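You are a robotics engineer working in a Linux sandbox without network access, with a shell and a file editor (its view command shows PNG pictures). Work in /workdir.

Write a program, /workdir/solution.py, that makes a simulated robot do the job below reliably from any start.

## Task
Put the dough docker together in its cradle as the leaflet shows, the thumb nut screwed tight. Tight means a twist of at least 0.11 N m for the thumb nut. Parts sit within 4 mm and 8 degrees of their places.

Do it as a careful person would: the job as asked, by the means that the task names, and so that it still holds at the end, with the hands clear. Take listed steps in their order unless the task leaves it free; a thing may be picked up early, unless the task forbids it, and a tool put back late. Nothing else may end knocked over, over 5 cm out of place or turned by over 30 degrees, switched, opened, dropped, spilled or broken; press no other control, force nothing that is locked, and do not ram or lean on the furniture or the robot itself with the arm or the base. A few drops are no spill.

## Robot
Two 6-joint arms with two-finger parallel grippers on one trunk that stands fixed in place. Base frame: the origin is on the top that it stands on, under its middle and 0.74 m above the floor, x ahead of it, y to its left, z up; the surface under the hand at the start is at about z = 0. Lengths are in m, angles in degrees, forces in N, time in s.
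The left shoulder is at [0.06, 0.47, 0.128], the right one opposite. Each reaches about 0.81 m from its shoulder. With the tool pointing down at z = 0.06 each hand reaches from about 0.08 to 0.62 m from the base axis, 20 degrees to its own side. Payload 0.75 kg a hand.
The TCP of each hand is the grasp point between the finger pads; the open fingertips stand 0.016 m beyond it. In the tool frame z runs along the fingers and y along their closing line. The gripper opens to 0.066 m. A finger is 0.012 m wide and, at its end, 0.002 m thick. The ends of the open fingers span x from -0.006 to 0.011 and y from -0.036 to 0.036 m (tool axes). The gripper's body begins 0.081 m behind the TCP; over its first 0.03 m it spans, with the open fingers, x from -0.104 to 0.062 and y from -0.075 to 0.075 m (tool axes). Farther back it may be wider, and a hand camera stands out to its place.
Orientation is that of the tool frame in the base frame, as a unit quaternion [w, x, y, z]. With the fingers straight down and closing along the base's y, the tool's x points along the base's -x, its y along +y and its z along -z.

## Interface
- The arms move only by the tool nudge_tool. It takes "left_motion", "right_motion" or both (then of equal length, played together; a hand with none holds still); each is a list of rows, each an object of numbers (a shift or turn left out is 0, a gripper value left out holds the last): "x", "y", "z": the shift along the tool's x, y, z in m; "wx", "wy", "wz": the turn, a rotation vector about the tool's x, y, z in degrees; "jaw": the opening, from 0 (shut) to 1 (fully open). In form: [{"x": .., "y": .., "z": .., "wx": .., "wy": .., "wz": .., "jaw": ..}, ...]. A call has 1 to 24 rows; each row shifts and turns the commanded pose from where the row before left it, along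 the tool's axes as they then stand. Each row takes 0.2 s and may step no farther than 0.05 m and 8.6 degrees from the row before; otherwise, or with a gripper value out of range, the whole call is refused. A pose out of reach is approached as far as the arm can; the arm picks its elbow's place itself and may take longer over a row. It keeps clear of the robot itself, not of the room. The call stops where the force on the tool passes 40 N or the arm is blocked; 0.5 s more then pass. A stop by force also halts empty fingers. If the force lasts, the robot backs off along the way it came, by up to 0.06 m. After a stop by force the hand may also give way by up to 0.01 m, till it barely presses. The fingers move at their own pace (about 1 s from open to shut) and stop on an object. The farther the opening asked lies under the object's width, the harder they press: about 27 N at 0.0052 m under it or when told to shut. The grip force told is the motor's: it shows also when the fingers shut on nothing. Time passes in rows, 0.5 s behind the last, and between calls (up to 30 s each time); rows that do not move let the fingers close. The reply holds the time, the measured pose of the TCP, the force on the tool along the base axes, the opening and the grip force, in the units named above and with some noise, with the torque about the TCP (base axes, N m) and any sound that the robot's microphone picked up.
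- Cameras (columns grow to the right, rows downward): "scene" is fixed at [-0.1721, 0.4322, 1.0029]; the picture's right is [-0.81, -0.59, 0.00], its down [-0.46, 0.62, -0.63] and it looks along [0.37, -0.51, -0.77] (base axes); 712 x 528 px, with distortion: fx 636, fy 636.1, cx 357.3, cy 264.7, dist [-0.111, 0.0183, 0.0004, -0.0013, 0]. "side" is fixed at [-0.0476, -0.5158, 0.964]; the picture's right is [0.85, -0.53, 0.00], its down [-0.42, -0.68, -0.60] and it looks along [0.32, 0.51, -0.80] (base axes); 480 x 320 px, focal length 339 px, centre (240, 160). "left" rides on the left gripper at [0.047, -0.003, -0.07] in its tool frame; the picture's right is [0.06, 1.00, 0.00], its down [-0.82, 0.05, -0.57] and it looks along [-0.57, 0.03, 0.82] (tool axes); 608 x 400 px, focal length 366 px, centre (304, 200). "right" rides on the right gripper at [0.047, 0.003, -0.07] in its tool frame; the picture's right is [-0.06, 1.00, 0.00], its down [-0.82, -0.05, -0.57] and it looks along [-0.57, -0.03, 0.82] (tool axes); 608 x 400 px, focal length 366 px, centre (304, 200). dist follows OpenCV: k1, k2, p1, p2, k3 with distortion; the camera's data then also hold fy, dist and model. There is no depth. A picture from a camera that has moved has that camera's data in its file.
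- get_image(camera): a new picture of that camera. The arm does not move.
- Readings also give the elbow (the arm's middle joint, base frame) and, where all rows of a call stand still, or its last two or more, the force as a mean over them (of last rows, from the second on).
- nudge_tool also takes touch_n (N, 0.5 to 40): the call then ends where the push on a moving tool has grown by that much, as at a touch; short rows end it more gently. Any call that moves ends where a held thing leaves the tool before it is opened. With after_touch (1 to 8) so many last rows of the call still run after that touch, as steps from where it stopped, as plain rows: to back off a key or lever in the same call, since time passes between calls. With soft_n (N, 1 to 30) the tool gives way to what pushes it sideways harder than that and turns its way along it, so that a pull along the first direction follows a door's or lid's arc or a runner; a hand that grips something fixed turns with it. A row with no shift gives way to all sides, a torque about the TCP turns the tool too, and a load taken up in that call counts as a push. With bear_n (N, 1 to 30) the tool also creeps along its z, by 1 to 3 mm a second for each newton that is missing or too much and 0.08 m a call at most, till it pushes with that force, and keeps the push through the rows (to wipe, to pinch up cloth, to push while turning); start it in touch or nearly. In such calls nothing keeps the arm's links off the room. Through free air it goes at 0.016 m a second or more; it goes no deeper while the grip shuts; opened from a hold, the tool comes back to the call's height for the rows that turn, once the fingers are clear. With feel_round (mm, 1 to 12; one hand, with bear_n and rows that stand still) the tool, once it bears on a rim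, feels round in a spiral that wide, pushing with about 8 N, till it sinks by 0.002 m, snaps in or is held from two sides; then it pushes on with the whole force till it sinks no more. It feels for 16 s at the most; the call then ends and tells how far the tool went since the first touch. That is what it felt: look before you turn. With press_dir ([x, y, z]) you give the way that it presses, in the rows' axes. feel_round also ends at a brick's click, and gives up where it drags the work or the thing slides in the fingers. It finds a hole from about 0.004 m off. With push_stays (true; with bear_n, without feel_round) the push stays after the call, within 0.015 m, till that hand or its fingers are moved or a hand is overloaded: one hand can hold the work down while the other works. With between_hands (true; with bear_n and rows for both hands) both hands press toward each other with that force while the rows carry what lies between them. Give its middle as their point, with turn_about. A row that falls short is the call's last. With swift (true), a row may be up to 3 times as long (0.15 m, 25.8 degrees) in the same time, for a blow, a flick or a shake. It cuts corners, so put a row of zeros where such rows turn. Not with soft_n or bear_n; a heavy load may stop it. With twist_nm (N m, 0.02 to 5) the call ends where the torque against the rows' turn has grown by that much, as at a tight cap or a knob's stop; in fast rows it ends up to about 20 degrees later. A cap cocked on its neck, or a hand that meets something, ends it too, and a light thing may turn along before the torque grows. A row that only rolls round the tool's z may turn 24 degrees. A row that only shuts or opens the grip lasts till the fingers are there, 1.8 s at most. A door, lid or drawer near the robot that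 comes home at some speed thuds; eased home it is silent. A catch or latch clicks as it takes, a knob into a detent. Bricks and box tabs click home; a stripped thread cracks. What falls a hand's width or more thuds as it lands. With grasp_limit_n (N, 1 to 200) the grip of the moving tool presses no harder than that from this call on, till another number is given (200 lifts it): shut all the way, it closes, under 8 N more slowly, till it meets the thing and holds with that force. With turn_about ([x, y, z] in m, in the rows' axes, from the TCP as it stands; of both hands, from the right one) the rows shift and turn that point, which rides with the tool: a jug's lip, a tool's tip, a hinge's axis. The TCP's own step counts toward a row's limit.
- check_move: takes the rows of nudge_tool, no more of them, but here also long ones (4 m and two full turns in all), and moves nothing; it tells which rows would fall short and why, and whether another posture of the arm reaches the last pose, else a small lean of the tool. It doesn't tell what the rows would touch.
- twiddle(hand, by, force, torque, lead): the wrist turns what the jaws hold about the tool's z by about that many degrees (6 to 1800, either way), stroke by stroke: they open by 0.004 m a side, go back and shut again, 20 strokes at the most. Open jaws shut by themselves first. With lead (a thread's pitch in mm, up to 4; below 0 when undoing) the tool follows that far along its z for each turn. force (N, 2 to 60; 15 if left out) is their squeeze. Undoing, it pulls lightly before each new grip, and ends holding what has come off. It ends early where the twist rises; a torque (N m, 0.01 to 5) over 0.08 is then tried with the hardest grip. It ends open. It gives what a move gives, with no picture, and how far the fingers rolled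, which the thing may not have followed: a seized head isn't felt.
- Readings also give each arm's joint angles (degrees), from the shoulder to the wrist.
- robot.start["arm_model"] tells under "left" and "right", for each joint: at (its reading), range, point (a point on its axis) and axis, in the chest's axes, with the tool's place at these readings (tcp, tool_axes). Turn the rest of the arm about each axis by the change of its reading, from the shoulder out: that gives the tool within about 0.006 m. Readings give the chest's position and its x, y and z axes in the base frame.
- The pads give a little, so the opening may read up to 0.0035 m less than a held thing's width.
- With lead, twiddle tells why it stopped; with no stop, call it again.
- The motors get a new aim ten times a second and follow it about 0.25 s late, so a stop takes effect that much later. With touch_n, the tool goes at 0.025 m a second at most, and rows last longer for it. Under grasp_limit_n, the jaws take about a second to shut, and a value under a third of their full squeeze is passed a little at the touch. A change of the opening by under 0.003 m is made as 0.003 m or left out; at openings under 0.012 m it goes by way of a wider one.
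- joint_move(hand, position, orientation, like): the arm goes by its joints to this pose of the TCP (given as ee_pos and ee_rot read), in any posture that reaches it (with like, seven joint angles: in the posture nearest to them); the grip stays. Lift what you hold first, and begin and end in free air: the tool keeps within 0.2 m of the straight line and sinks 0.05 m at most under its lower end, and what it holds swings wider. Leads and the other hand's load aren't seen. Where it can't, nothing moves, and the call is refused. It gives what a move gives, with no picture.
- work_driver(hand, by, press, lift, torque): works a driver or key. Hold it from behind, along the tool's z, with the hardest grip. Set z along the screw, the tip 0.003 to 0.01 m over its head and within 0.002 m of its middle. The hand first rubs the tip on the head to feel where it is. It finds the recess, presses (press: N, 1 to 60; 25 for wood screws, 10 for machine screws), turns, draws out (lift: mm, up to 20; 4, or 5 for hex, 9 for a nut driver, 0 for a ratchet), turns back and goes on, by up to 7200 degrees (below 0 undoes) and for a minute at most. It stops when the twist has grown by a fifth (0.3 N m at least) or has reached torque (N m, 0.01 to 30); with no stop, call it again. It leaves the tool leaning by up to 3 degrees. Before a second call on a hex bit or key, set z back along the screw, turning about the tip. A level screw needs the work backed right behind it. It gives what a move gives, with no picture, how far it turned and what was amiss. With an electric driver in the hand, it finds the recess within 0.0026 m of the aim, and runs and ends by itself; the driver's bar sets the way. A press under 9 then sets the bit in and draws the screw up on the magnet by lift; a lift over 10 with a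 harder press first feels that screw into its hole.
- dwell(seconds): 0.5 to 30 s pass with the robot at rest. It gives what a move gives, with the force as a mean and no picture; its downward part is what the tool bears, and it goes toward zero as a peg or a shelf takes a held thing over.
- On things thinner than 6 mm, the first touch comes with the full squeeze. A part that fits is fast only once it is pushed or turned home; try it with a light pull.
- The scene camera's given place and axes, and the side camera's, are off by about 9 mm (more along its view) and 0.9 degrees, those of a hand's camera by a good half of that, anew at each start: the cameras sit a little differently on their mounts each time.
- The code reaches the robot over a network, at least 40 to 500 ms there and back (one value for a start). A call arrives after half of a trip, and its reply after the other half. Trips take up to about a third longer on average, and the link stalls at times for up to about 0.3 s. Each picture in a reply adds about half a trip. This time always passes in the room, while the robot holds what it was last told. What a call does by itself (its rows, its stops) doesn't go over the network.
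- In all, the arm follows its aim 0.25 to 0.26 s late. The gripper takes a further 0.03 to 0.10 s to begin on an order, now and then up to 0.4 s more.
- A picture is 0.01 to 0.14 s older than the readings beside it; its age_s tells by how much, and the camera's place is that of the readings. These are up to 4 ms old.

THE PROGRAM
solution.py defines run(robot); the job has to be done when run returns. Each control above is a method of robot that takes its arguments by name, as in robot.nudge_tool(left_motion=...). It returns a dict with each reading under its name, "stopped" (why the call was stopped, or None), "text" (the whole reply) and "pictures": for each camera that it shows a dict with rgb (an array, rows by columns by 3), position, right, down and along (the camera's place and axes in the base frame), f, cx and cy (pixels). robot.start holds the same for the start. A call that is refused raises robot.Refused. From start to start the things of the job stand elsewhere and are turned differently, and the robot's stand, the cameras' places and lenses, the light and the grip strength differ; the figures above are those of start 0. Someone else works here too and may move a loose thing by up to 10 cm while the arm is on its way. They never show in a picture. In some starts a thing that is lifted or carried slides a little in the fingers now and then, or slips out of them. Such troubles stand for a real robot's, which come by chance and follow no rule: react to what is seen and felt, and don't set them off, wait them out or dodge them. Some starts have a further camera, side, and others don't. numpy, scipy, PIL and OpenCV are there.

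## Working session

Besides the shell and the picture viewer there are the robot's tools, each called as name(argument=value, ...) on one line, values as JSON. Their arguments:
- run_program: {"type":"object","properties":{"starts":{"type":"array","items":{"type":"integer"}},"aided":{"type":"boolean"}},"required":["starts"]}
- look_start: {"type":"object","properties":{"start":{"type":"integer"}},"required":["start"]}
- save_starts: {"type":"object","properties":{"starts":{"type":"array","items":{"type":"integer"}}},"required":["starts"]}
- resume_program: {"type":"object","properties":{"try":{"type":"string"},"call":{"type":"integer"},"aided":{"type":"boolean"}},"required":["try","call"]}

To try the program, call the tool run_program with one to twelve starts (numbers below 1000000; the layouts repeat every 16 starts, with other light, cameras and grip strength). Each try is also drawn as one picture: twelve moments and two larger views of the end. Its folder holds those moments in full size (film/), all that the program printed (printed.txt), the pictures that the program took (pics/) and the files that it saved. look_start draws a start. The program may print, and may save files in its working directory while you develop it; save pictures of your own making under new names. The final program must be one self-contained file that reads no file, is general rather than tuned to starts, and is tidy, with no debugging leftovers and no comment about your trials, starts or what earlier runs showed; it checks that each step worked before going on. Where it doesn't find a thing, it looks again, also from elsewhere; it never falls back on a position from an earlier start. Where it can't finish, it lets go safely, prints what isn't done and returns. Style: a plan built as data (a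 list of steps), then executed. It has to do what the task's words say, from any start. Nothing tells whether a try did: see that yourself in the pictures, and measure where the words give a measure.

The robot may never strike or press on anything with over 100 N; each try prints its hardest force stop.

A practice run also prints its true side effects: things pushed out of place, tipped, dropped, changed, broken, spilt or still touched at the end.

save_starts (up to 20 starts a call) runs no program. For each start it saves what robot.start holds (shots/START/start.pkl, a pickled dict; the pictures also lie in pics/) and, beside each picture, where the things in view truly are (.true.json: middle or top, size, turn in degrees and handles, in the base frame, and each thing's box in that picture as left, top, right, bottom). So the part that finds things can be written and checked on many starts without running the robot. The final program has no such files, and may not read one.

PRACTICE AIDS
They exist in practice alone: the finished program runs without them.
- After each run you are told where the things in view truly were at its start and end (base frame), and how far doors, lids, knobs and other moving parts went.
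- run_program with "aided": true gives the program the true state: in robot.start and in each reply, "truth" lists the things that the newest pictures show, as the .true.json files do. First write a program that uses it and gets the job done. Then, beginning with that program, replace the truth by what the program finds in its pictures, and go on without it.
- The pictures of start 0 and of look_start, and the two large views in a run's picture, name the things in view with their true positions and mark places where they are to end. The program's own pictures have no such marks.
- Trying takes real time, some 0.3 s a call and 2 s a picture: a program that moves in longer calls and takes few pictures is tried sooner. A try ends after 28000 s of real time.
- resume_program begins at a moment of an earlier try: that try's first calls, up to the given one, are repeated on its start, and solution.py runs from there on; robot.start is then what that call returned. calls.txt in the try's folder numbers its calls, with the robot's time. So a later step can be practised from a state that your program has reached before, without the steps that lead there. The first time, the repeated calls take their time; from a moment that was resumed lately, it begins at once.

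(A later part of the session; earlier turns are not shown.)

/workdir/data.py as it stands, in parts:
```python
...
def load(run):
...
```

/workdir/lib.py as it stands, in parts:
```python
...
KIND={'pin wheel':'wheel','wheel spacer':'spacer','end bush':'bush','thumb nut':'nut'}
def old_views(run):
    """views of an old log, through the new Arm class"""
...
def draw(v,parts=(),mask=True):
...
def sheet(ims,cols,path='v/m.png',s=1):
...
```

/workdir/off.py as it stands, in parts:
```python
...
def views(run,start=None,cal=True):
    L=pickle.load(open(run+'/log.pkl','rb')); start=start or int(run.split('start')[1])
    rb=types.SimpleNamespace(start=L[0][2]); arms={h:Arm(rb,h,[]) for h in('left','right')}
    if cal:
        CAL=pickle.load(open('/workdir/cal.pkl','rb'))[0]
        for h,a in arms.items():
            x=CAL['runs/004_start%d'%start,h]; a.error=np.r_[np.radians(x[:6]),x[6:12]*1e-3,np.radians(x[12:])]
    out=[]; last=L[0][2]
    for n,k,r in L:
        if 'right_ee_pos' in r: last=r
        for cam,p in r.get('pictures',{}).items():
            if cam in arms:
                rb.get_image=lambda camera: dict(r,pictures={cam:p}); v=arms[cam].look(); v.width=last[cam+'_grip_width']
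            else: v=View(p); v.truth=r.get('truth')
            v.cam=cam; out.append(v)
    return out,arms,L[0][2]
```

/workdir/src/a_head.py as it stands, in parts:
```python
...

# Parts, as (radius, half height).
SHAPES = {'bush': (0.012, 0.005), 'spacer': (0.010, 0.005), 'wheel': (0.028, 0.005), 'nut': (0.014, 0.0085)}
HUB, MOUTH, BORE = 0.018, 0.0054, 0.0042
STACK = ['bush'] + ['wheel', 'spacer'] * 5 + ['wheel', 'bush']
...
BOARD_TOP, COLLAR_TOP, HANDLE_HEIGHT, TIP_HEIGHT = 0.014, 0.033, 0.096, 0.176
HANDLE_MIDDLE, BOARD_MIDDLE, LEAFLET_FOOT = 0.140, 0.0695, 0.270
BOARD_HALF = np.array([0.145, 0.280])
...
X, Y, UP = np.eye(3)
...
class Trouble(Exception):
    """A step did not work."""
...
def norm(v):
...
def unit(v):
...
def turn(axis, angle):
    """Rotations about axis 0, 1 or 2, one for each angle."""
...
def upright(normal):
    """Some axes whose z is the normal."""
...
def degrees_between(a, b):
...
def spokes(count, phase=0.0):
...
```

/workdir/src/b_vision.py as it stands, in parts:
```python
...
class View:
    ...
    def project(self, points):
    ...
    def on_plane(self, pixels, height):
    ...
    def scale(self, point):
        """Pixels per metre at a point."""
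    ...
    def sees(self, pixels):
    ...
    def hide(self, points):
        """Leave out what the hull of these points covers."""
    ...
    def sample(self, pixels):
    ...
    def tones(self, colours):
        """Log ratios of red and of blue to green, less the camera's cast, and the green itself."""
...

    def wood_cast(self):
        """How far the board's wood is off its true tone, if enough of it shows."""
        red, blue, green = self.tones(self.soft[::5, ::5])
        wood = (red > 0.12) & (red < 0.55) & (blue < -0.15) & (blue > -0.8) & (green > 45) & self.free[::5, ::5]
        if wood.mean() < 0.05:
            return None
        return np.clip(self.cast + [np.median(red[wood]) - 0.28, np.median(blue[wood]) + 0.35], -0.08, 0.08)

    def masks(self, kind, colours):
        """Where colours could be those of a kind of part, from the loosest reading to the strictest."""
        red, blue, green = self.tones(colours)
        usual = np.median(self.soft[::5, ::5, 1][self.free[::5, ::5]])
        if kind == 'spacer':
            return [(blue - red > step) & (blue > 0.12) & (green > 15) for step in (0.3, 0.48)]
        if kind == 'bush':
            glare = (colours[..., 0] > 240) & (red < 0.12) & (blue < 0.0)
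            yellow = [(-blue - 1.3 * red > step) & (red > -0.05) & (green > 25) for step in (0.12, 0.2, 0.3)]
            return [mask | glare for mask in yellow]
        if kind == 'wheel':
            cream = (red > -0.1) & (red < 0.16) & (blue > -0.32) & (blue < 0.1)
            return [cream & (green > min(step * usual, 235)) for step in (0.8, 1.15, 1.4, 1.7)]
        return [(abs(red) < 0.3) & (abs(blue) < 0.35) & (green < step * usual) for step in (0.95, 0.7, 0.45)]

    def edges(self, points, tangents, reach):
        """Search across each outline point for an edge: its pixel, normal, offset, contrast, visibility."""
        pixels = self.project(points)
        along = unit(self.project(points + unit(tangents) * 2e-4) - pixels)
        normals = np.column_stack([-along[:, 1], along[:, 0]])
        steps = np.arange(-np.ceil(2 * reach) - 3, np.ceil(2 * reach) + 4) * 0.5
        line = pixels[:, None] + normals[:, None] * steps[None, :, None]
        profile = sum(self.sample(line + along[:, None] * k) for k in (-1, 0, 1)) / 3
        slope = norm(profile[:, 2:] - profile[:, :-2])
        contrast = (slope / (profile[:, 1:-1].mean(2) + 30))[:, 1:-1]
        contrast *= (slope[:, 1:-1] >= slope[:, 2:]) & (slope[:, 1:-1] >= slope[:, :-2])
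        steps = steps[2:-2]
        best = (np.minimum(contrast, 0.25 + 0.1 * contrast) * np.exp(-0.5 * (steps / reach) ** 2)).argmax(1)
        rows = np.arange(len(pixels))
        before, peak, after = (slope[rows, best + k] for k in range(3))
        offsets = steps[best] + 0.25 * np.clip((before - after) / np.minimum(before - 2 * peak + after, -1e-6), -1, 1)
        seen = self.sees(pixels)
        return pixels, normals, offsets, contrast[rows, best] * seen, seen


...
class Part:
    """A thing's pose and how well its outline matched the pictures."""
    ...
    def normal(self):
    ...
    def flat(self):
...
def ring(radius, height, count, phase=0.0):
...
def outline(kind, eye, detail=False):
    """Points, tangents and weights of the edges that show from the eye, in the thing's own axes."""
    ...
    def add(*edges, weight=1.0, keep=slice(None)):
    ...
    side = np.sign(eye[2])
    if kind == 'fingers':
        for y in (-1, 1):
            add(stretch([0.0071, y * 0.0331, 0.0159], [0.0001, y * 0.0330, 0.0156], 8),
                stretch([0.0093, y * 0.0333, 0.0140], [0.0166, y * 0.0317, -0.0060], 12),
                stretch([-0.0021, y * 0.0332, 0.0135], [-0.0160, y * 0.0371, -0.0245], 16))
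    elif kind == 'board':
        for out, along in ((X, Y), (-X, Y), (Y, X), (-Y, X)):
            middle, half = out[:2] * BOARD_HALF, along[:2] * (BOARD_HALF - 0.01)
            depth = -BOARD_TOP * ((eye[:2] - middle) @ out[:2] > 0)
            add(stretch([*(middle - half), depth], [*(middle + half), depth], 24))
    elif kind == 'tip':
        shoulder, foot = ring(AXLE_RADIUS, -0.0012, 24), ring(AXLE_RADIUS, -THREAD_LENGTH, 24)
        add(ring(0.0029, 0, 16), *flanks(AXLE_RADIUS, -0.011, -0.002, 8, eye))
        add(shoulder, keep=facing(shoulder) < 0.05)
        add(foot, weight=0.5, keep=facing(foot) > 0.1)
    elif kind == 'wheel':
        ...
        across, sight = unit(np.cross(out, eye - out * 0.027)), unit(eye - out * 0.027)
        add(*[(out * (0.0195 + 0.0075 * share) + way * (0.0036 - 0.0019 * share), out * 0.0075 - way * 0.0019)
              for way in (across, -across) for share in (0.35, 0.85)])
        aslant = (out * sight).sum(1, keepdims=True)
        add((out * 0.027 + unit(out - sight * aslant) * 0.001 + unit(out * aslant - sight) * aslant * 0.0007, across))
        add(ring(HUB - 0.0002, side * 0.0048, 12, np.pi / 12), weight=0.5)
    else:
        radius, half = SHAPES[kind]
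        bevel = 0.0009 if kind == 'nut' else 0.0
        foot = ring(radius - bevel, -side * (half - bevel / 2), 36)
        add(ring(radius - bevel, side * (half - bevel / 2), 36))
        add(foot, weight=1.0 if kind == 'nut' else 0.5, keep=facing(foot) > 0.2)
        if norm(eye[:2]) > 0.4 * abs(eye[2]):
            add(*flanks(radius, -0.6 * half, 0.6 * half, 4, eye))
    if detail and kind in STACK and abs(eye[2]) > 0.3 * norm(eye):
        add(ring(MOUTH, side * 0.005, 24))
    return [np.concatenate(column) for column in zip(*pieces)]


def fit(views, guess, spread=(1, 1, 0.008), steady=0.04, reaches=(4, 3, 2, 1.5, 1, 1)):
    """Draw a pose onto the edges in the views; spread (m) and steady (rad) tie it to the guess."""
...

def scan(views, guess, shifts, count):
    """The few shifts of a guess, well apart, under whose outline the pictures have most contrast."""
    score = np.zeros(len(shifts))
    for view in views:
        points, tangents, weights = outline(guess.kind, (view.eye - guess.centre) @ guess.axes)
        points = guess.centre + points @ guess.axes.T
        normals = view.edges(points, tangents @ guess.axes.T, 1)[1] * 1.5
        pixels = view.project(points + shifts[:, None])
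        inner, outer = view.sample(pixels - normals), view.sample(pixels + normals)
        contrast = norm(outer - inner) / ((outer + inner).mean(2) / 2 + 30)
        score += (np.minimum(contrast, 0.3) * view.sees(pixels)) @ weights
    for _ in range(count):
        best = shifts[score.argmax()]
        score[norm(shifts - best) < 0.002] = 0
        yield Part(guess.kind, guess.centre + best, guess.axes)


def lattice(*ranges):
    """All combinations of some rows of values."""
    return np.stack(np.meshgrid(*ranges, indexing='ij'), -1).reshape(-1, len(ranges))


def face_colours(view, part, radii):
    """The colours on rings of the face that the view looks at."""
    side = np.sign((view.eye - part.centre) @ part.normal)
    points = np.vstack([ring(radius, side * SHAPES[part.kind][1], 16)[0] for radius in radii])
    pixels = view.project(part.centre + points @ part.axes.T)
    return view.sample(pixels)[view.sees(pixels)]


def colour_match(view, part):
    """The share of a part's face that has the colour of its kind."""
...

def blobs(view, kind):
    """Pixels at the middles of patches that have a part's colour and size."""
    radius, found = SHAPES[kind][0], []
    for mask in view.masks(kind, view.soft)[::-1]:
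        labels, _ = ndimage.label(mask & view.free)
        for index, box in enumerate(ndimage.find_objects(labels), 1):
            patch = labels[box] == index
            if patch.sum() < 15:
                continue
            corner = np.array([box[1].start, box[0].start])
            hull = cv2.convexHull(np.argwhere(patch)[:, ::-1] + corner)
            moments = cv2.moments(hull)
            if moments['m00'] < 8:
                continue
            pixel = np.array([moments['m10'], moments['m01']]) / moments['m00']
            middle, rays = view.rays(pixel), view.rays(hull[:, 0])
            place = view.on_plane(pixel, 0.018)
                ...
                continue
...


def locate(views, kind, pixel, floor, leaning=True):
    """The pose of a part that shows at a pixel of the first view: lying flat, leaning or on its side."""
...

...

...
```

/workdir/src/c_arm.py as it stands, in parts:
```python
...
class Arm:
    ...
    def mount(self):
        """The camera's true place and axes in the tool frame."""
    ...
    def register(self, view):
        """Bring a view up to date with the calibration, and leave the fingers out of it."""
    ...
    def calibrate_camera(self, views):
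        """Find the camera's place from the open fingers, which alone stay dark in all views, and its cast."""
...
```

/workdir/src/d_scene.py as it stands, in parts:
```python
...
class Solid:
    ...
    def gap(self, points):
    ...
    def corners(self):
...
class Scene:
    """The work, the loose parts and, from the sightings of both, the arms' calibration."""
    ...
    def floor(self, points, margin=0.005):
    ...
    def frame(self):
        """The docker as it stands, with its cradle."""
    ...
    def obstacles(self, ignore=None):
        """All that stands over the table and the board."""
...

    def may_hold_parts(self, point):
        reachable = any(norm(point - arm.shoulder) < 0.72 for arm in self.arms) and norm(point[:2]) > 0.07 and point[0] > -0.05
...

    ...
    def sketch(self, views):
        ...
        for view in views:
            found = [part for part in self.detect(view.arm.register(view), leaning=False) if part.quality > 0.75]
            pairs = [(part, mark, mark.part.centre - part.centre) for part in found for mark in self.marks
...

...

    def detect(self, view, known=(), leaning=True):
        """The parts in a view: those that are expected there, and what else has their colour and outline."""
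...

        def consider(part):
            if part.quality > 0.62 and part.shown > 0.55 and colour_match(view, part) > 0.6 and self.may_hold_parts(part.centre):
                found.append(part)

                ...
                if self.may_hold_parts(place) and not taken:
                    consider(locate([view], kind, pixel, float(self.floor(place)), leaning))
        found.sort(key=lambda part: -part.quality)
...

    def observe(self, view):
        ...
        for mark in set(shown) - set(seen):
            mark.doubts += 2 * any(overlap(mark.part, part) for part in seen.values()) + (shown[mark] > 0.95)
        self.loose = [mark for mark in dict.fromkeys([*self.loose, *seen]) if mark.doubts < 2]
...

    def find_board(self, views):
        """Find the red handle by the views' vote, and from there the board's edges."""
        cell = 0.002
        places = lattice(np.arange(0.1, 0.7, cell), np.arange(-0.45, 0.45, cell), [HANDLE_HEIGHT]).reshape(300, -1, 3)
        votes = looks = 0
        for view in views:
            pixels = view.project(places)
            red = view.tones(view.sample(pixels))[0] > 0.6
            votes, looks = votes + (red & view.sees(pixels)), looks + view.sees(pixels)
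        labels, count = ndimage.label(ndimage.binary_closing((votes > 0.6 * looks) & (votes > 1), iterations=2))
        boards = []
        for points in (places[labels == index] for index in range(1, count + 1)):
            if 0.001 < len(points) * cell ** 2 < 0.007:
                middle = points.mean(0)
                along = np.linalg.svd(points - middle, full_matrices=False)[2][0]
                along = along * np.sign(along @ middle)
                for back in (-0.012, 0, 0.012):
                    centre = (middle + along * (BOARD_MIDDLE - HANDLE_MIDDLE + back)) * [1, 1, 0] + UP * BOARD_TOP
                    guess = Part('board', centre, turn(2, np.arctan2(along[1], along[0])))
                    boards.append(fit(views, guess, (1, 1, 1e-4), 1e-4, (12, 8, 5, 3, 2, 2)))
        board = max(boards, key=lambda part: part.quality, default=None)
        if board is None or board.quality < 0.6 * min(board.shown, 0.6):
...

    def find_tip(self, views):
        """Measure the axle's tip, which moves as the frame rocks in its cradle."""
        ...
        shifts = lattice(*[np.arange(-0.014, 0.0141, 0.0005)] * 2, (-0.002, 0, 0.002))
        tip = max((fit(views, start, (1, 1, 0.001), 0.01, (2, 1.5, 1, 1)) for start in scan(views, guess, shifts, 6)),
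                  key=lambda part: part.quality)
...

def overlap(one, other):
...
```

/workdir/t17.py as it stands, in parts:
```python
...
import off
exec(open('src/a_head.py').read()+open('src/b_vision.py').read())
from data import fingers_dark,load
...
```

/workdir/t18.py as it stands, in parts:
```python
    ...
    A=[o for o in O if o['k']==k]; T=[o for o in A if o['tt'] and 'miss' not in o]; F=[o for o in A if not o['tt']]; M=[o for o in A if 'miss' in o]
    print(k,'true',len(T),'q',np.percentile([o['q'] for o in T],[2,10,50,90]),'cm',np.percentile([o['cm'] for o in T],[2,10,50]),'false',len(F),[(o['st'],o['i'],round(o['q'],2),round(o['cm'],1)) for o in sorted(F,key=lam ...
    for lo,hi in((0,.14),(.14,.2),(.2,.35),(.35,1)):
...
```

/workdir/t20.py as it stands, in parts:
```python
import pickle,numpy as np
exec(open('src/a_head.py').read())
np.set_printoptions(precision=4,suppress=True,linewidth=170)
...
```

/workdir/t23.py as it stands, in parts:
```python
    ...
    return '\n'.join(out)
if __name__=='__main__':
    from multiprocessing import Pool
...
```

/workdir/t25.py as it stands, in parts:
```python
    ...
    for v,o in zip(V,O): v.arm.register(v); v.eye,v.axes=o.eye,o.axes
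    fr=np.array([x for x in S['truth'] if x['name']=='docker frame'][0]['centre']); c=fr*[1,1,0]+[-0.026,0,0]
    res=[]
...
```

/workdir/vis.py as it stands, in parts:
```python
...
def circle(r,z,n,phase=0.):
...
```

```bash
cd /workdir && python3 - <<'E'
s=open('src/d_scene.py').read()
a=s.index('    def find_board'); b=s.index('    def find_tip')
s=s[:a]+'''    def find_board(self, views):
        """Find the board by the views' vote on where wood lies, then by its edges. The frame stands across it."""
        places = lattice(np.arange(0, 0.75, 0.003), np.arange(-0.6, 0.6, 0.003), [BOARD_TOP]).reshape(250, -1, 3)
        votes = 0
        for view in views:
            pixels = view.project(places)
            votes = votes + view.sees(pixels) * np.where(view.wood(view.sample(pixels)), 1, -1)
        labels, count = ndimage.label(ndimage.binary_opening(votes > 0, iterations=2))
        if not count:
            raise Trouble('no board was seen')
        middle, sides, angle = cv2.minAreaRect(places[labels == np.bincount(labels[labels > 0]).argmax()][:, :2].astype(np.float32))
        axes = turn(2, np.radians(angle + 90 * (sides[0] > sides[1])))
        axes = axes @ turn(2, np.pi * (axes[:2, 0] @ middle < 0))
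        board = fit(views, Part('board', np.r_[middle, BOARD_TOP], axes), (1, 1, 1e-4), 1e-4, (12, 8, 5, 3, 2, 2))
        if board.quality < 0.6 * min(board.shown, 0.6):
            raise Trouble("the board's edges were not found")
        self.board = board
        self.foot = (board.centre - board.axes[:, 0] * BOARD_MIDDLE) * [1, 1, 0]
        self.tip = self.foot + UP * TIP_HEIGHT

'''+s[b:]
s=s.replace("mark.doubts += 2 * any(overlap(mark.part, part) for part in seen.values()) + (shown[mark] > 0.95)","mark.doubts += 2 * any(overlap(mark.part, part) for part in seen.values() if part.quality > 0.8) + (shown[mark] > 0.95)")
open('src/d_scene.py','w').write(s)
s=open('src/b_vision.py').read()
a=s.index('    def wood_cast'); b=s.index('    def masks')
s=s[:a]+'''    def wood(self, colours):
        red, blue, green = self.tones(colours)
        return (red > 0.12) & (red < 0.55) & (blue < -0.15) & (blue > -0.8) & (green > 30)

    def wood_cast(self):
        """How far the board's wood is off its true tone, if enough of it shows."""
        colours = self.soft[::5, ::5]
        wood = self.wood(colours) & self.free[::5, ::5]
        if wood.mean() < 0.05:
            return None
        red, blue, _ = np.median(self.tones(colours[wood]), 1)
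        return np.clip(self.cast + [red - 0.28, blue + 0.35], -0.08, 0.08)

'''+s[b:]
s=s.replace("middle, half = out[:2] * BOARD_HALF, along","middle, half = out[:2] * (BOARD_HALF - 0.0013), along")
open('src/b_vision.py','w').write(s)
s=open('src/a_head.py').read()
s=s.replace("HANDLE_MIDDLE, BOARD_MIDDLE, LEAFLET_FOOT = 0.140, 0.0695, 0.270","BOARD_MIDDLE, LEAFLET_FOOT = 0.069, 0.270")
open('src/a_head.py','w').write(s)
E
export OMP_NUM_THREADS=1 OPENBLAS_NUM_THREADS=1 && python3 t23.py
```

```text
start 1 views 14 sketch 13 marks 2.8s; total 9.4s; board q 0.47 0.51 foot err [-0.8  2.   0. ] yaw 0.46 loose 19/23
  left [ 0.42  0.1  -0.04  0.04  0.    0.02]
  right [ 0.39  0.14  0.09  0.01 -0.15 -0.09]
   bush n=1 q=0.83 err [  72.3 -141.3   -2.3] tilt 56/35 [ 0.3023 -0.4653  0.0157]
   bush n=1 q=0.64 err [ -71.5 -119.6   10.4] tilt 84/0 [ 0.3915 -0.4596  0.0154]
   bush n=1 q=0.81 err [  33.3 -213.    15.2] tilt 34/0 [ 0.4963 -0.553   0.0202]
   bush n=1 q=0.75 err [ -58.1 -143.9    9.2] tilt 28/0 [ 0.4049 -0.4839  0.0142]
   bush n=1 q=0.75 err [ -60.8 -154.3   10. ] tilt 24/0 [ 0.4022 -0.4943  0.015 ]
start 3 views 14 sketch 15 marks 3.0s; total 9.2s; board q 0.55 0.55 foot err [-8.3 -1.1  0. ] yaw -0.04 loose 20/24
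  left [-0.06  0.36  0.02  0.   -0.08  0.08]
  right [-0.07 -0.11  0.21  0.04 -0.11 -0.04]
   spacer n=1 q=0.75 err [-1.1 -1.   8. ] tilt 87/90 [ 0.1519 -0.072   0.018 ]
   bush n=1 q=0.65 err [  46.5 -255.5   -6.1] tilt 27/0 [ 0.3465 -0.5795  0.0129]
   nut n=1 q=0.65 err [-78.2 -81.8   2. ] tilt 35/0 [ 0.3708 -0.4208  0.021 ]
   nut n=1 q=0.90 err [-14.1 589.3  -0.5] tilt 24/0 [0.1809 0.6913 0.0185]
   nut n=1 q=0.89 err [-17.2 525.    6. ] tilt 26/0 [0.1778 0.627  0.025 ]
   nut n=1 q=0.84 err [139.  478.8  -6.2] tilt 30/0 [0.444  0.5438 0.0128]
   spacer n=1 q=0.93 err [-1.2  3.4  0. ] tilt 2/0 [ 0.4478 -0.3356  0.019 ]
   bush n=1 q=0.72 err [ 4.6 -2.2  0.1] tilt 28/0 [ 0.3046 -0.3262  0.0191]
start 4 views 14 sketch 12 marks 2.9s; total 10.6s; board q 0.51 0.54 foot err [-3.3  0.1  0. ] yaw 0.08 loose 19/31
  left [ 0.1   0.2   0.46 -0.03 -0.57  0.04]
  right [ 0.06  0.01  0.39  0.05 -0.37 -0.01]
   bush n=2 q=0.92 err [ 8.9 30.8 14.5] tilt 43/15 [ 0.3529 -0.3142  0.0235]
   spacer n=1 q=0.91 err [-7.8  9.3  8.5] tilt 44/51 [ 0.4262 -0.3197  0.0195]
   wheel n=1 q=0.80 err [-1.5  2.7  3. ] tilt 15/15 [ 0.3425 -0.3423  0.012 ]
   bush n=1 q=0.67 err [-17.8   7.7   5.1] tilt 43/15 [ 0.3262 -0.3373  0.0141]
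   nut n=1 q=0.85 err [ 20.3 -34.3   3.2] tilt 50/0 [0.5013 0.0127 0.0222]
   nut n=1 q=0.77 err [-1.   8.5  2.6] tilt 40/0 [ 0.378  -0.0905  0.0256]
   wheel n=1 q=0.70 err [-3.3 12.9  1.8] tilt 21/15 [ 0.3407 -0.3321  0.0108]
start 7 views 14 sketch 12 marks 3.0s; total 9.4s; board q 0.55 0.59 foot err [6.9 0.5 0. ] yaw 0.14 loose 16/26
  left [ 0.04  0.02  0.09 -0.04 -0.09 -0.05]
  right [ 0.05 -0.04  0.04 -0.03  0.02 -0.02]
   nut n=1 q=0.71 err [-264.5  101.3   -3.8] tilt 86/0 [-0.0325  0.0763  0.0152]
   nut n=1 q=0.65 err [ 39.  518.9  -2.5] tilt 90/0 [0.524  0.7079 0.0165]
start 11 views 14 sketch 16 marks 2.9s; total 10.0s; board q 0.54 0.56 foot err [0.2 1.2 0. ] yaw 0.52 loose 18/27
  left [ 0.57 -0.08 -0.36 -0.    0.43  0.13]
  right [ 0.35 -0.05  0.54  0.02 -0.49 -0.1 ]
   nut n=1 q=0.70 err [ 41.1 -42.1  13.5] tilt 42/0 [0.3931 0.0129 0.0325]
   nut n=1 q=0.64 err [ 50.2 -37.4   4.8] tilt 41/0 [0.4022 0.0176 0.0238]
   bush n=1 q=0.64 err [-30.9 -14.5   2.6] tilt 56/0 [ 0.2231 -0.2655  0.0216]
start 13 views 14 sketch 13 marks 3.1s; total 10.2s; board q 0.52 0.57 foot err [-2.1  2.9  0. ] yaw 0.27 loose 18/23
  left [ 0.3  -0.03 -0.01 -0.03  0.07 -0.06]
  right [ 0.28  0.25 -0.05  0.01 -0.02  0.01]
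   bush n=1 q=0.79 err [  40.  -287.8    1.1] tilt 34/0 [ 0.502  -0.5518  0.0201]
   bush n=1 q=0.72 err [ -57.6 -218.4   -3.7] tilt 29/0 [ 0.4044 -0.4824  0.0153]
   bush n=1 q=0.68 err [-146.1 -290.    -5.1] tilt 34/0 [ 0.3159 -0.554   0.0139]
   bush n=1 q=0.80 err [ -60.1 -226.9   -4.6] tilt 24/0 [ 0.4019 -0.4909  0.0144]
```

```bash
cd /workdir && cat > t26.py <<'E'
from lib import *
import off
def calibrated(st,run=None):
    V,arms,S=old_views(run or 'runs/004_start%d'%st); CAL=pickle.load(open('cal.pkl','rb'))[0]
    for h,a in arms.items():
        x=CAL['runs/004_start%d'%st,h]; H=[v for v in V if v.arm is a and v.grip>0.064][:7]
        if not run: a.calibrate_camera(H)
        a.error=np.r_[np.radians(x[:6]),x[6:9]*1e-3,np.radians(x[12:])]; a.camera_shift[:]=0
        a.camera_shift=rot(a.error[9:]).T@(a.camera_place+x[9:12]*1e-3-a.mount()[0])
        a.error[9:]=a.camera_axes@a.error[9:]; a.camera_shift[:]=0; a.camera_shift=rot(a.error[9:]).T@(a.camera_place+x[9:12]*1e-3-a.mount()[0])
    sc=Scene(list(arms.values())); fr=np.array([x for x in S['truth'] if x['name']=='docker frame'][0]['centre'])
    sc.foot=fr*[1,1,0]-[0.0955,0,0]; sc.tip=sc.foot+UP*TIP_HEIGHT; sc.board=Part('board',sc.foot+[BOARD_MIDDLE,0,0.014],np.eye(3))
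    for v in V: v.arm.register(v)
    return V,sc,S
def tile(v,c,parts,label):
    u=v.project(c); r=max(v.scale(c)*SHAPES[parts[0].kind if parts else 'wheel'][0]*1.7,20) if parts else max(v.scale(c)*0.035,20); k=64/r
    M=np.array([[k,0,64-k*u[0]],[0,k,64-k*u[1]]]); im=cv2.warpAffine(draw(v),M,(128,128),flags=cv2.INTER_CUBIC)
    for p in parts:
        for w in v.project(p.centre+outline(p.kind,(v.eye-p.centre)@p.axes,True)[0]@p.axes.T): cv2.circle(im,tuple(int(x) for x in (M@np.r_[w,1])*16),12,(0,255,0),-1,cv2.LINE_AA,4)
    cv2.putText(im,label,(2,10),0,0.36,(255,255,0),1); return im
def work(st):
    V,sc,S=calibrated(st); F=[];M=[];G=[]; t0=time.time()
    for v in V:
        if v.grip<0.064: continue
        w=copy.copy(v)
        for s in sc.frame(): w.hide(s.corners())
        T=[x for x in v.truth if x['name'] in KIND]; hit=set()
        for p in sc.detect(w):
            m=[j for j,t in enumerate(T) if KIND[t['name']]==p.kind and norm(np.cross(t['centre']-p.centre,unit(p.centre-v.eye)))<0.004]
            tl=degrees_between(abs(p.normal),UP)
            if m and abs(tl-min(T[m[0]]['tilt'],180-T[m[0]]['tilt']))<12: hit.add(m[0]); G.append((p.kind,p.quality,p.shown,(np.array(T[m[0]]['centre'])-p.centre)@unit(p.centre-v.eye)/norm(p.centre-v.eye),norm(p.centre-v.eye)))
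            else: F.append(tile(w,p.centre,[p],'%d %s %.2f %.2f %d'%(st,p.kind[0],p.quality,p.shown,tl)))
        for j,t in enumerate(T):
            c=np.array(t['centre']); r=SHAPES[KIND[t['name']]][0]
            if j not in hit and w.sees(w.project(c+spokes(8)*r)).all(): M.append(tile(w,c,[],'%d %s %d d%.2f'%(st,KIND[t['name']][0],t['tilt'],norm(c-v.eye))))
    return F,M,G,(time.time()-t0)/len(V)
if __name__=='__main__':
    from multiprocessing import Pool
    R=Pool(2).map(work,(1,3,4,7,11,13)); F,M,G=[sum((r[i] for r in R),[]) for i in range(3)]
    print('false',len(F),'missed',len(M),'good',len(G),[round(r[3],2) for r in R])
    for k in SHAPES:
        g=np.array([x[1:] for x in G if x[0]==k]); print(k,len(g),np.percentile(g[:,0],[2,10,50]),'range bias',np.median(g[:,2]),np.median(g[g[:,3]<0.2,2]),g[g[:,3]<0.2,2].std())
    sheet(F[:72]+[np.zeros_like(M[0])]*(-len(F[:72])%12+0)+M[:48],12)
E
python3 t26.py
```

```text
false 46 missed 31 good 834 [0.33, 0.36, 0.39, 0.39, 0.33, 0.38]
bush 131 [0.745  0.8103 0.8882] range bias 0.00414578610585966 0.007797584523566562 0.011437328497780593
spacer 317 [0.7612 0.842  0.9247] range bias 0.012887307870651076 0.02031244150191896 0.00850634623987208
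wheel 319 [0.662  0.7795 0.9065] range bias -0.0007853460207174337 0.005724211804700478 0.005769024545911519
nut 67 [0.7138 0.7858 0.9178] range bias 0.014699872991969396 0.016739695786919626 0.005401360663725556
```

View /workdir/v/m.png

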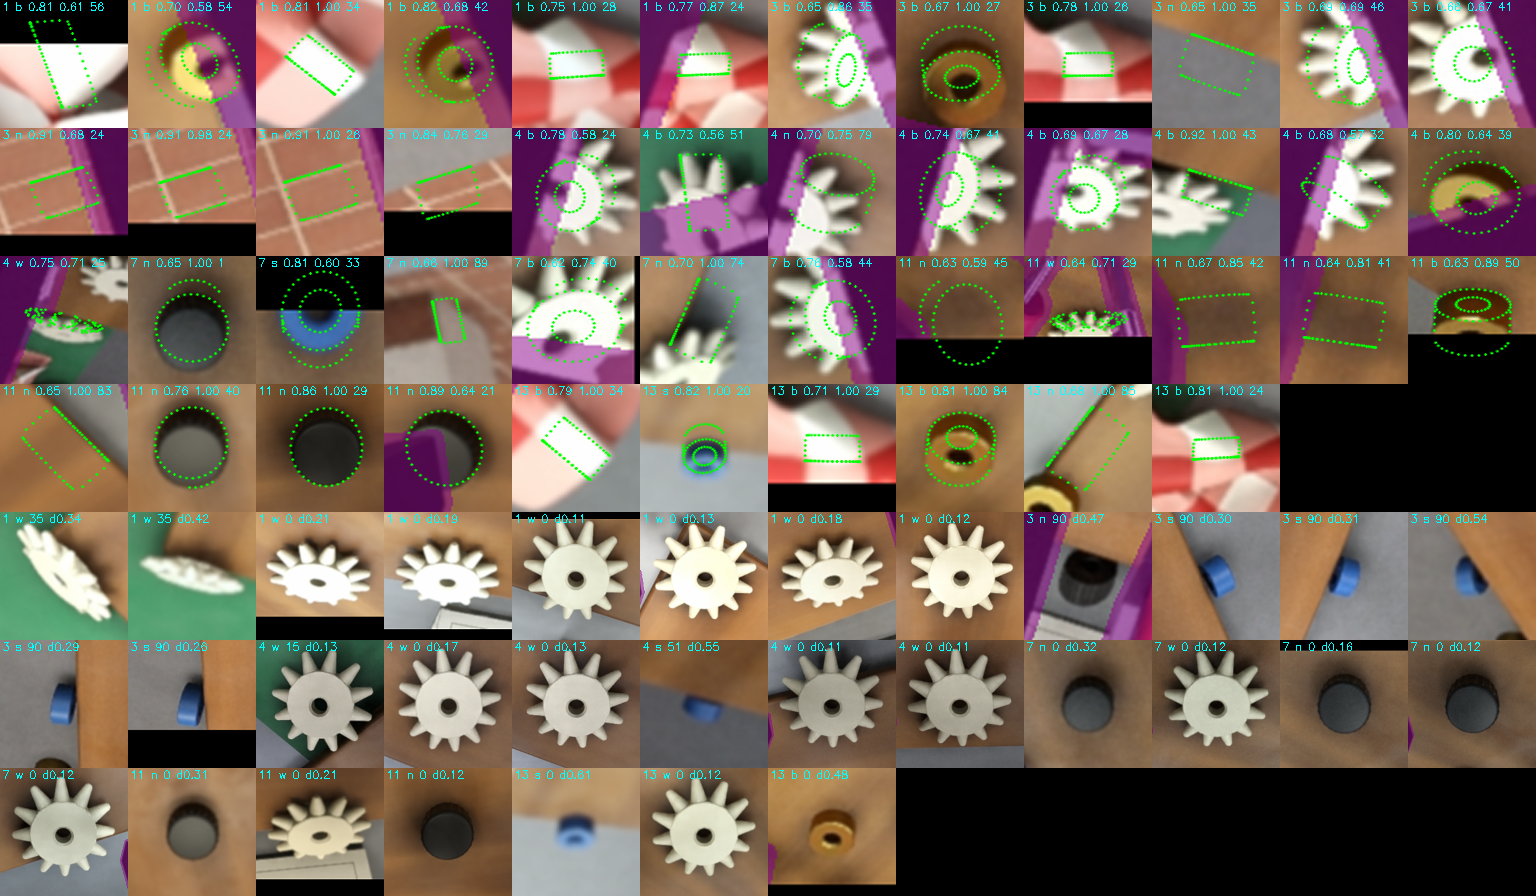

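```bash
cd /workdir && cat > t27.py <<'E'
from t26 import *
for st in (1,4,7,11):
    V,sc,S=calibrated(st)
    for v in V:
        if v.grip<0.064: continue
        for t in v.truth:
            k=KIND.get(t['name']); c=np.array(t.get('centre'))
            if k in('wheel','nut') and norm(c-v.eye)<0.2 and v.sees(v.project(c+spokes(8)*SHAPES[k][0])).all() and t['tilt']<5:
                B=[b for b in blobs(v,k) if norm(b-v.project(c))<SHAPES[k][0]*v.scale(c)]
                P=[locate([v],k,b,float(sc.floor(c))) for b in B]
                g=max((fit([v],Part(k,c,turn(2,np.radians(a)))) for a in range(0,30,5)),key=lambda p:p.quality)
                print(st,k,'%.2f'%norm(c-v.eye),[((p.centre-c)*1e3).round(0).tolist()+[round(p.quality,2),round(colour_match(v,p),2)] for p in P],'| true %.2f cm %.2f'%(g.quality,colour_match(v,g)),np.round(np.median(v.tones(face_colours(v,g,(0.007,))),1),2),np.median(v.soft[::5, ::5, 1][v.free[::5, ::5]]).round())
E
python3 t27.py | sed 's/np.float64//g'
```

```text
1 wheel 0.19 [[4.0, 0.0, -4.0, (0.35), (1.0)]] | true 0.58 cm 1.00 [  0.03  -0.04 254.77] 124.0
1 wheel 0.11 [[-6.0, -10.0, 13.0, (0.25), (0.81)], [-2.0, -1.0, -0.0, (0.42), (1.0)]] | true 0.85 cm 1.00 [  0.02  -0.13 236.7 ] 151.0
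1 wheel 0.17 [[0.0, 0.0, 1.0, (0.85), (1.0)]] | true 0.85 cm 1.00 [  0.    -0.04 254.71] 161.0
1 wheel 0.13 [[0.0, 1.0, 0.0, (0.44), (1.0)]] | true 0.81 cm 1.00 [  0.    -0.06 254.51] 167.0
1 wheel 0.17 [[-0.0, -0.0, 1.0, (0.86), (1.0)]] | true 0.86 cm 1.00 [  0.    -0.05 254.52] 151.0
1 wheel 0.13 [[2.0, 4.0, 8.0, (0.33), (0.88)], [-0.0, -0.0, 1.0, (0.86), (1.0)]] | true 0.86 cm 1.00 [  0.04  -0.13 213.47] 122.0
1 wheel 0.18 [[-0.0, -0.0, -1.0, (0.62), (1.0)]] | true 0.82 cm 1.00 [  0.02  -0.08 244.25] 122.0
1 wheel 0.16 [[0.0, 0.0, 0.0, (0.81), (1.0)]] | true 0.83 cm 1.00 [  0.    -0.06 236.51] 129.0
1 wheel 0.12 [[0.0, 1.0, -2.0, (0.48), (1.0)]] | true 0.82 cm 1.00 [  0.02  -0.09 246.96] 126.0
4 wheel 0.17 [[-0.0, 0.0, 1.0, (0.89), (1.0)]] | true 0.89 cm 1.00 [  0.02  -0.15 217.32] 102.0
4 wheel 0.13 [[0.0, 0.0, 1.0, (0.88), (1.0)]] | true 0.87 cm 1.00 [  0.02  -0.15 175.53] 93.0
4 wheel 0.17 [[-2.0, -1.0, 1.0, (0.41), (1.0)]] | true 0.90 cm 1.00 [  0.02  -0.14 218.06] 124.0
4 wheel 0.13 [[-0.0, -0.0, -1.0, (0.5), (1.0)]] | true 0.87 cm 1.00 [  0.02  -0.14 204.34] 110.0
4 wheel 0.11 [[6.0, 2.0, 0.0, (0.28), (0.81)], [-1.0, -0.0, -1.0, (0.46), (1.0)]] | true 0.83 cm 1.00 [  0.02  -0.15 164.91] 96.0
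4 wheel 0.15 [[-0.0, -0.0, 1.0, (0.87), (1.0)]] | true 0.87 cm 1.00 [  0.02  -0.15 213.82] 103.0
4 wheel 0.11 [[-0.0, 0.0, 1.0, (0.85), (1.0)]] | true 0.85 cm 1.00 [  0.02  -0.15 163.58] 82.0
4 wheel 0.19 [[-0.0, 0.0, 0.0, (0.72), (1.0)]] | true 0.73 cm 1.00 [  0.02  -0.13 196.32] 82.0
4 wheel 0.15 [[-0.0, -0.0, 1.0, (0.82), (1.0)]] | true 0.85 cm 1.00 [  0.03  -0.15 181.57] 98.0
4 wheel 0.11 [[-1.0, -1.0, -1.0, (0.5), (1.0)]] | true 0.86 cm 1.00 [  0.02  -0.15 170.8 ] 88.0
7 wheel 0.12 [[-0.0, 0.0, -1.0, (0.49), (1.0)]] | true 0.82 cm 1.00 [  0.04  -0.16 203.88] 104.0
7 nut 0.16 [[-5.0, -2.0, 8.0, (0.51), (1.0)]] | true 0.82 cm 1.00 [-0.01 -0.05 57.22] 98.0
7 nut 0.12 [[-5.0, -2.0, 4.0, (0.47), (1.0)]] | true 0.85 cm 1.00 [-0.   -0.05 54.12] 89.0
7 wheel 0.12 [[0.0, -0.0, 1.0, (0.9), (1.0)]] | true 0.91 cm 1.00 [  0.01  -0.12 197.53] 101.0
7 wheel 0.16 [[-8.0, 9.0, 13.0, (0.31), (0.84)], [-0.0, -0.0, 1.0, (0.83), (1.0)]] | true 0.83 cm 1.00 [  0.02  -0.13 218.18] 148.0
7 wheel 0.12 [[-1.0, 1.0, 9.0, (0.38), (0.94)]] | true 0.84 cm 1.00 [  0.02  -0.13 196.25] 132.0
11 wheel 0.16 [[0.0, -0.0, -0.0, (0.81), (1.0)]] | true 0.81 cm 1.00 [ -0.    -0.09 238.39] 119.0
11 wheel 0.12 [[0.0, -0.0, 0.0, (0.82), (1.0)]] | true 0.82 cm 1.00 [  0.    -0.09 190.77] 98.0
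11 wheel 0.11 [[1.0, -4.0, 13.0, (0.27), (0.81)], [0.0, -0.0, -1.0, (0.83), (1.0)]] | true 0.84 cm 1.00 [  0.01  -0.14 168.28] 120.0
11 nut 0.17 [[-2.0, 1.0, 0.0, (0.88), (1.0)]] | true 0.89 cm 1.00 [ 0.   -0.02 50.29] 100.0
11 nut 0.16 [[-1.0, -1.0, 2.0, (0.83), (1.0)]] | true 0.83 cm 1.00 [-0.01 -0.02 44.38] 107.0
11 wheel 0.19 [[0.0, -0.0, -2.0, (0.63), (1.0)]] | true 0.69 cm 1.00 [ -0.01  -0.08 238.  ] 90.0
11 nut 0.12 [[-4.0, -2.0, 9.0, (0.86), (1.0)]] | true 0.86 cm 1.00 [-0.   -0.02 33.48] 90.0
```

```bash
cd /workdir && python3 - <<'E'
s=open('src/b_vision.py').read()
a=s.index('def scan('); b=s.index('def lattice')
s=s[:a]+'''def scan(views, guesses, shifts, count):
    """The few shifted guesses, well apart, under whose outlines the pictures have most contrast."""
    scores = np.zeros((len(guesses), len(shifts)))
    for guess, score in zip(guesses, scores):
        for view in views:
            points, tangents, weights = outline(guess.kind, (view.eye - guess.centre) @ guess.axes)
            points = guess.centre + points @ guess.axes.T
            across = view.across(points, tangents @ guess.axes.T)[1] * 1.5
            pixels = view.project(points + shifts[:, None])
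            inner, outer = view.sample(pixels - across), view.sample(pixels + across)
            contrast = norm(outer - inner) / ((outer + inner).mean(2) / 2 + 30)
            score += (np.sqrt(np.minimum(contrast, 0.6)) * view.sees(pixels)) @ weights / weights.sum()
    for _ in range(count):
        which, best = np.unravel_index(scores.argmax(), scores.shape)
        scores[which, norm(shifts - shifts[best]) < 0.0025] = 0
        yield Part(guesses[which].kind, guesses[which].centre + shifts[best], guesses[which].axes)


'''+s[b:]
s=s.replace('''    def edges(self, points, tangents, reach):
        """Search across each outline point for an edge: its pixel, normal, offset, contrast, visibility."""
        pixels = self.project(points)
        along = unit(self.project(points + unit(tangents) * 2e-4) - pixels)
        normals = np.column_stack([-along[:, 1], along[:, 0]])
''','''    def across(self, points, tangents):
        """The pixels of outline points, and the outline's normals there."""
        pixels = self.project(points)
        return pixels, unit(self.project(points + unit(tangents) * 2e-4) - pixels)[:, ::-1] * [-1, 1]

    def edges(self, points, tangents, reach):
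        """Search across each outline point for an edge: its pixel, normal, offset, contrast, visibility."""
        pixels, normals = self.across(points, tangents)
        along = normals[:, ::-1] * [1, -1]
''')
a=s.index('def face_colours'); b=s.index('def blobs')
s=s[:a]+'''def colours_at(view, part, points):
    pixels = view.project(part.centre + points @ part.axes.T)
    return view.sample(pixels)[view.sees(pixels)]


def has_its_colour(view, part):
    """Whether the face and the wall that show are coloured like a part of this kind."""
    radius, half = SHAPES[part.kind]
    sight = unit((view.eye - part.centre) @ part.axes)
    points = [ring(0.0078, np.sign(sight[2]) * half, int(4 + 24 * abs(sight[2])))[0]]
    if part.kind != 'wheel':
        wall = spokes(int(4 + 40 * norm(sight[:2])))
        points.append(wall[wall @ sight > 0.2] * radius)
    colours = colours_at(view, part, np.vstack(points))
    if len(colours) < 6:
        return False
    masks = view.masks(part.kind, colours)
    return masks[0].mean() > 0.55 and masks[1 if part.kind == 'wheel' else -1].mean() > 0.1


'''+s[b:]
s=s.replace('''            glare = (colours[..., 0] > 240) & (red < 0.12) & (blue < 0.0)
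            yellow = [(-blue - 1.3 * red > step) & (red > -0.05) & (green > 25) for step in (0.12, 0.2, 0.3)]
            return [mask | glare for mask in yellow]
''','''            glare = (colours[..., 0] > 240) & (red < 0.12) & (blue < 0.0)
            yellow = [(-blue - 1.3 * red > step) & (red > -0.05) & (green > 20) for step in (0.12, 0.2, 0.3)]
            return [mask | glare for mask in yellow] + [yellow[1]]
''')
s=s.replace('''        return [(abs(red) < 0.3) & (abs(blue) < 0.35) & (green < step * usual) for step in (0.95, 0.7, 0.45)]
''','''        grey = (abs(red) < 0.18) & (abs(blue) < 0.25)
        return [grey & (green < step * usual) | (green < 0.35 * usual) for step in (0.95, 0.7, 0.45)]
''')
a=s.index('def locate')
s=s[:a]+'''def locate(views, kind, pixel, floor, leans):
    """The pose of a part that shows at a pixel of the first view: lying flat, or else at one of the leans."""
    radius, half = SHAPES[kind]
    shifts = lattice(*[np.linspace(-0.005, 0.005, 11)] * 2, [0])

    def guesses(lean, headings):
        height, face = floor + radius * np.sin(lean) + half * np.cos(lean), half * (kind == 'wheel')
        centre = views[0].on_plane(pixel, height + face) - UP * face
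        return [Part(kind, centre, upright(UP * np.cos(lean) + heading * np.sin(lean)) @ turn(2, np.radians(spin)))
                for heading in headings for spin in (range(0, 30, 5) if kind == 'wheel' else [0])]

    def best_of(starts, count, steady):
        return max((fit(views, start, steady=steady) for start in scan(views, starts, shifts, count)), key=lambda part: part.quality)

    best = best_of(guesses(0.0, [X]), 3, 0.04)
    if leans and best.quality < 0.8:
        leaning = best_of([guess for lean in leans for guess in guesses(np.radians(lean), spokes(12))], 6, 0.3)
        leaning = fit(views, leaning, steady=1.0)
        if leaning.quality > max(best.quality + 0.06, 0.7):
            return leaning
    return best
'''
open('src/b_vision.py','w').write(s)
s=open('src/d_scene.py').read()
s=s.replace("part.quality > 0.62 and part.shown > 0.55 and colour_match(view, part) > 0.6 and","part.quality > 0.65 and part.shown > 0.7 and has_its_colour(view, part) and")
s=s.replace("consider(locate([view], kind, pixel, float(self.floor(place)), leaning))","consider(locate([view], kind, pixel, *self.rest(kind, place)))")
s=s.replace("def detect(self, view, known=(), leaning=True):","def detect(self, view, known=()):").replace(", leaning=False)",")")
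s=s.replace('''    def may_hold_parts''','''    def rest(self, kind, place):
        """The floor under a part about here, and the leans that it may have apart from lying flat."""
        floor, reach = float(self.floor(place)), SHAPES[kind][0] + 0.015
        if self.board is None:
            return floor, ()
        at_edge = self.floor(place, reach) != self.floor(place, -reach / 2)
        propped = at_edge or any(0.008 < solid.gap(place) < reach for solid in self.obstacles())
        return floor, ((15, 30) if kind == 'wheel' else (25, 50, 90)) if propped else () if kind == 'wheel' else (90,)

    def may_hold_parts''')
s=s.replace("scan(views, guess, shifts, 6)","scan(views, [guess], shifts, 6)")
s=s.replace("mark.doubts += 2 * any(overlap(mark.part, part) for part in seen.values() if part.quality > 0.8) + (shown[mark] > 0.95)",
"""sight = view.eye - mark.part.centre
            mark.doubts += shown[mark] > 0.95 and norm(sight) < 0.3 and abs(unit(sight) @ mark.part.normal) > 0.6
            mark.doubts += 2 * any(overlap(mark.part, part) for part in seen.values() if part.quality > 0.8)""")
open('src/d_scene.py','w').write(s)
E
export OMP_NUM_THREADS=1 OPENBLAS_NUM_THREADS=1; python3 t26.py
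```

```text
false 8 missed 16 good 812 [0.32, 0.31, 0.36, 0.39, 0.3, 0.38]
bush 122 [0.7589 0.8186 0.889 ] range bias 0.005351033047661737 0.007554914658098378 0.01119531502933537
spacer 294 [0.7627 0.8427 0.9271] range bias 0.01314522727833913 0.020676477072880794 0.008979596637685973
wheel 328 [0.7004 0.803  0.906 ] range bias -0.00010681962758628543 0.005787781807484101 0.005688571226441707
nut 68 [0.7475 0.8179 0.9145] range bias 0.01504438679405731 0.01631583292746514 0.006742537473526694
```

View /workdir/v/m.png

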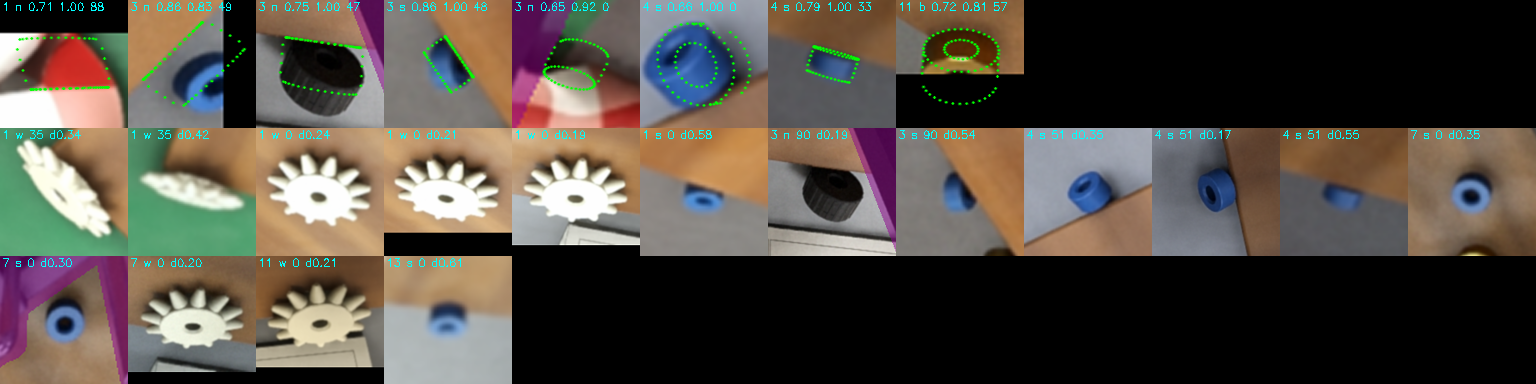

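```bash
cd /workdir && python3 - <<'E'
s=open('src/b_vision.py').read()
s=s.replace('''        bevel = 0.0009 if kind == 'nut' else 0.0
        foot = ring(radius - bevel, -side * (half - bevel / 2), 36)
        add(ring(radius - bevel, side * (half - bevel / 2), 36))
''','''        rim, level = RIMS[kind]
        foot = ring(rim, -side * level, 36)
        add(ring(rim, side * level, 36))
''')
open('src/b_vision.py','w').write(s)
s=open('src/a_head.py').read()
s=s.replace('''HUB, MOUTH''','''RIMS = {'bush': (0.0121, 0.005), 'spacer': (0.0102, 0.005), 'nut': (0.0133, 0.0081)}
HUB, MOUTH''').replace("# Parts, as (radius, half height).","# Parts, as (radius, half height): their bodies, and their edges as they show in pictures.")
open('src/a_head.py','w').write(s)
E
cat > t27.py <<'E'
from t26 import *
T=[]
for st in (3,4,7):
    V,sc,S=calibrated(st)
    for v in V:
        if v.grip<0.064: continue
        for t in v.truth:
            k=KIND.get(t['name']); c=np.array(t.get('centre'))
            if k in('spacer','nut') and norm(c-v.eye)<0.36 and v.sees(v.project(c+spokes(8)*SHAPES[k][0])).all() and (45<t['tilt']<100 or st==7 and k=='spacer' and norm(c-v.eye)>0.29):
                B=[b for b in blobs(v,k) if norm(b-v.project(c))<SHAPES[k][0]*v.scale(c)]
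                P=[locate([v],k,b,*sc.rest(k,v.on_plane(b,0.018))) for b in B]; tl=np.radians(t['tilt'])
                g=max((fit([v],Part(k,c,upright(UP*np.cos(tl)+h*np.sin(tl))),(.001,.001,.001)) for h in spokes(24)),key=lambda p:p.quality)
                if st==7 and has_its_colour(v,g): continue
                print(st,k,'%.2f'%norm(c-v.eye),[((p.centre-c)*1e3).round(0).tolist()+[round(p.quality,2),round(degrees_between(abs(p.normal@g.normal)*UP,UP)),has_its_colour(v,p)] for p in P],'| true %.2f cm %.2f'%(g.quality,has_its_colour(v,g)),g.normal.round(2),sc.rest(k,c))
                T+=[tile(v,c,[g],'%.2f'%g.quality),tile(v,c,P[:1],'')]
sheet(T,8,s=1.5)
E
python3 t27.py | sed 's/np.float64//g;s/np.//g'
```

```text
3 spacer 0.32 [[-1.0, -1.0, 5.0, (0.86), 1, True_]] | true 0.86 cm 1.00 [-1.    0.01 -0.  ] (0.0, (25, 50, 90))
3 nut 0.36 [[-1.0, -0.0, 0.0, (0.84), 1, True_]] | true 0.84 cm 1.00 [ 1.   -0.01  0.  ] (0.0, (25, 50, 90))
3 nut 0.31 [[0.0, -0.0, -2.0, (0.83), 0, True_]] | true 0.83 cm 1.00 [-1.   -0.01  0.02] (0.0, (25, 50, 90))
3 spacer 0.30 [[-0.0, -0.0, 0.0, (0.83), 0, True_]] | true 0.83 cm 1.00 [1.   0.02 0.  ] (0.0, (25, 50, 90))
3 spacer 0.31 [[2.0, -2.0, 5.0, (0.92), 2, True_]] | true 0.92 cm 1.00 [-1.    0.01  0.05] (0.0, (25, 50, 90))
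3 nut 0.31 [[-1.0, -1.0, 0.0, (0.76), 0, True_]] | true 0.77 cm 1.00 [-1.   -0.   -0.01] (0.0, (25, 50, 90))
3 nut 0.22 [[-0.0, -0.0, -0.0, (0.76), 0, True_]] | true 0.77 cm 1.00 [-1.   -0.01  0.  ] (0.0, (25, 50, 90))
3 nut 0.19 [[-10.0, -6.0, 4.0, (0.73), 42, True_]] | true 0.67 cm 1.00 [1.   0.02 0.  ] (0.0, (25, 50, 90))
3 nut 0.35 [[-0.0, -1.0, -0.0, (0.82), 1, True_]] | true 0.82 cm 1.00 [1.   0.01 0.01] (0.0, (25, 50, 90))
3 spacer 0.29 [[1.0, 5.0, 3.0, (0.85), 1, True_]] | true 0.87 cm 1.00 [-1.    0.01  0.01] (0.0, (25, 50, 90))
3 spacer 0.26 [[1.0, 5.0, 3.0, (0.77), 2, True_]] | true 0.75 cm 1.00 [-1.    0.01  0.02] (0.0, (25, 50, 90))
4 spacer 0.35 [[-3.0, 1.0, -4.0, (0.66), 54, True_]] | true 0.88 cm 1.00 [ 0.01 -0.8   0.6 ] (0.0, (25, 50, 90))
4 spacer 0.17 [[0.0, 0.0, -6.0, (0.41), 52, True_]] | true 0.83 cm 1.00 [ 0.02 -0.79  0.61] (0.0, (25, 50, 90))
4 spacer 0.13 [[-1.0, 0.0, 1.0, (0.86), 0, True_]] | true 0.85 cm 1.00 [ 0.02 -0.79  0.61] (0.0, (25, 50, 90))
4 spacer 0.21 [[-0.0, 0.0, -1.0, (0.84), 1, True_]] | true 0.83 cm 1.00 [ 0.   -0.8   0.61] (0.0, (25, 50, 90))
4 spacer 0.18 [[-3.0, -1.0, 2.0, (0.75), 3, True_]] | true 0.79 cm 1.00 [ 0.02 -0.79  0.61] (0.0, (25, 50, 90))
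4 spacer 0.34 [[-4.0, 1.0, 4.0, (0.87), 2, True_]] | true 0.84 cm 1.00 [ 0.01 -0.8   0.6 ] (0.0, (25, 50, 90))
7 spacer 0.30 [[0.0, 1.0, -2.0, (0.93), 0, False_]] | true 0.91 cm 0.00 [-0.01 -0.01  1.  ] (0.014, (25, 50, 90))
```

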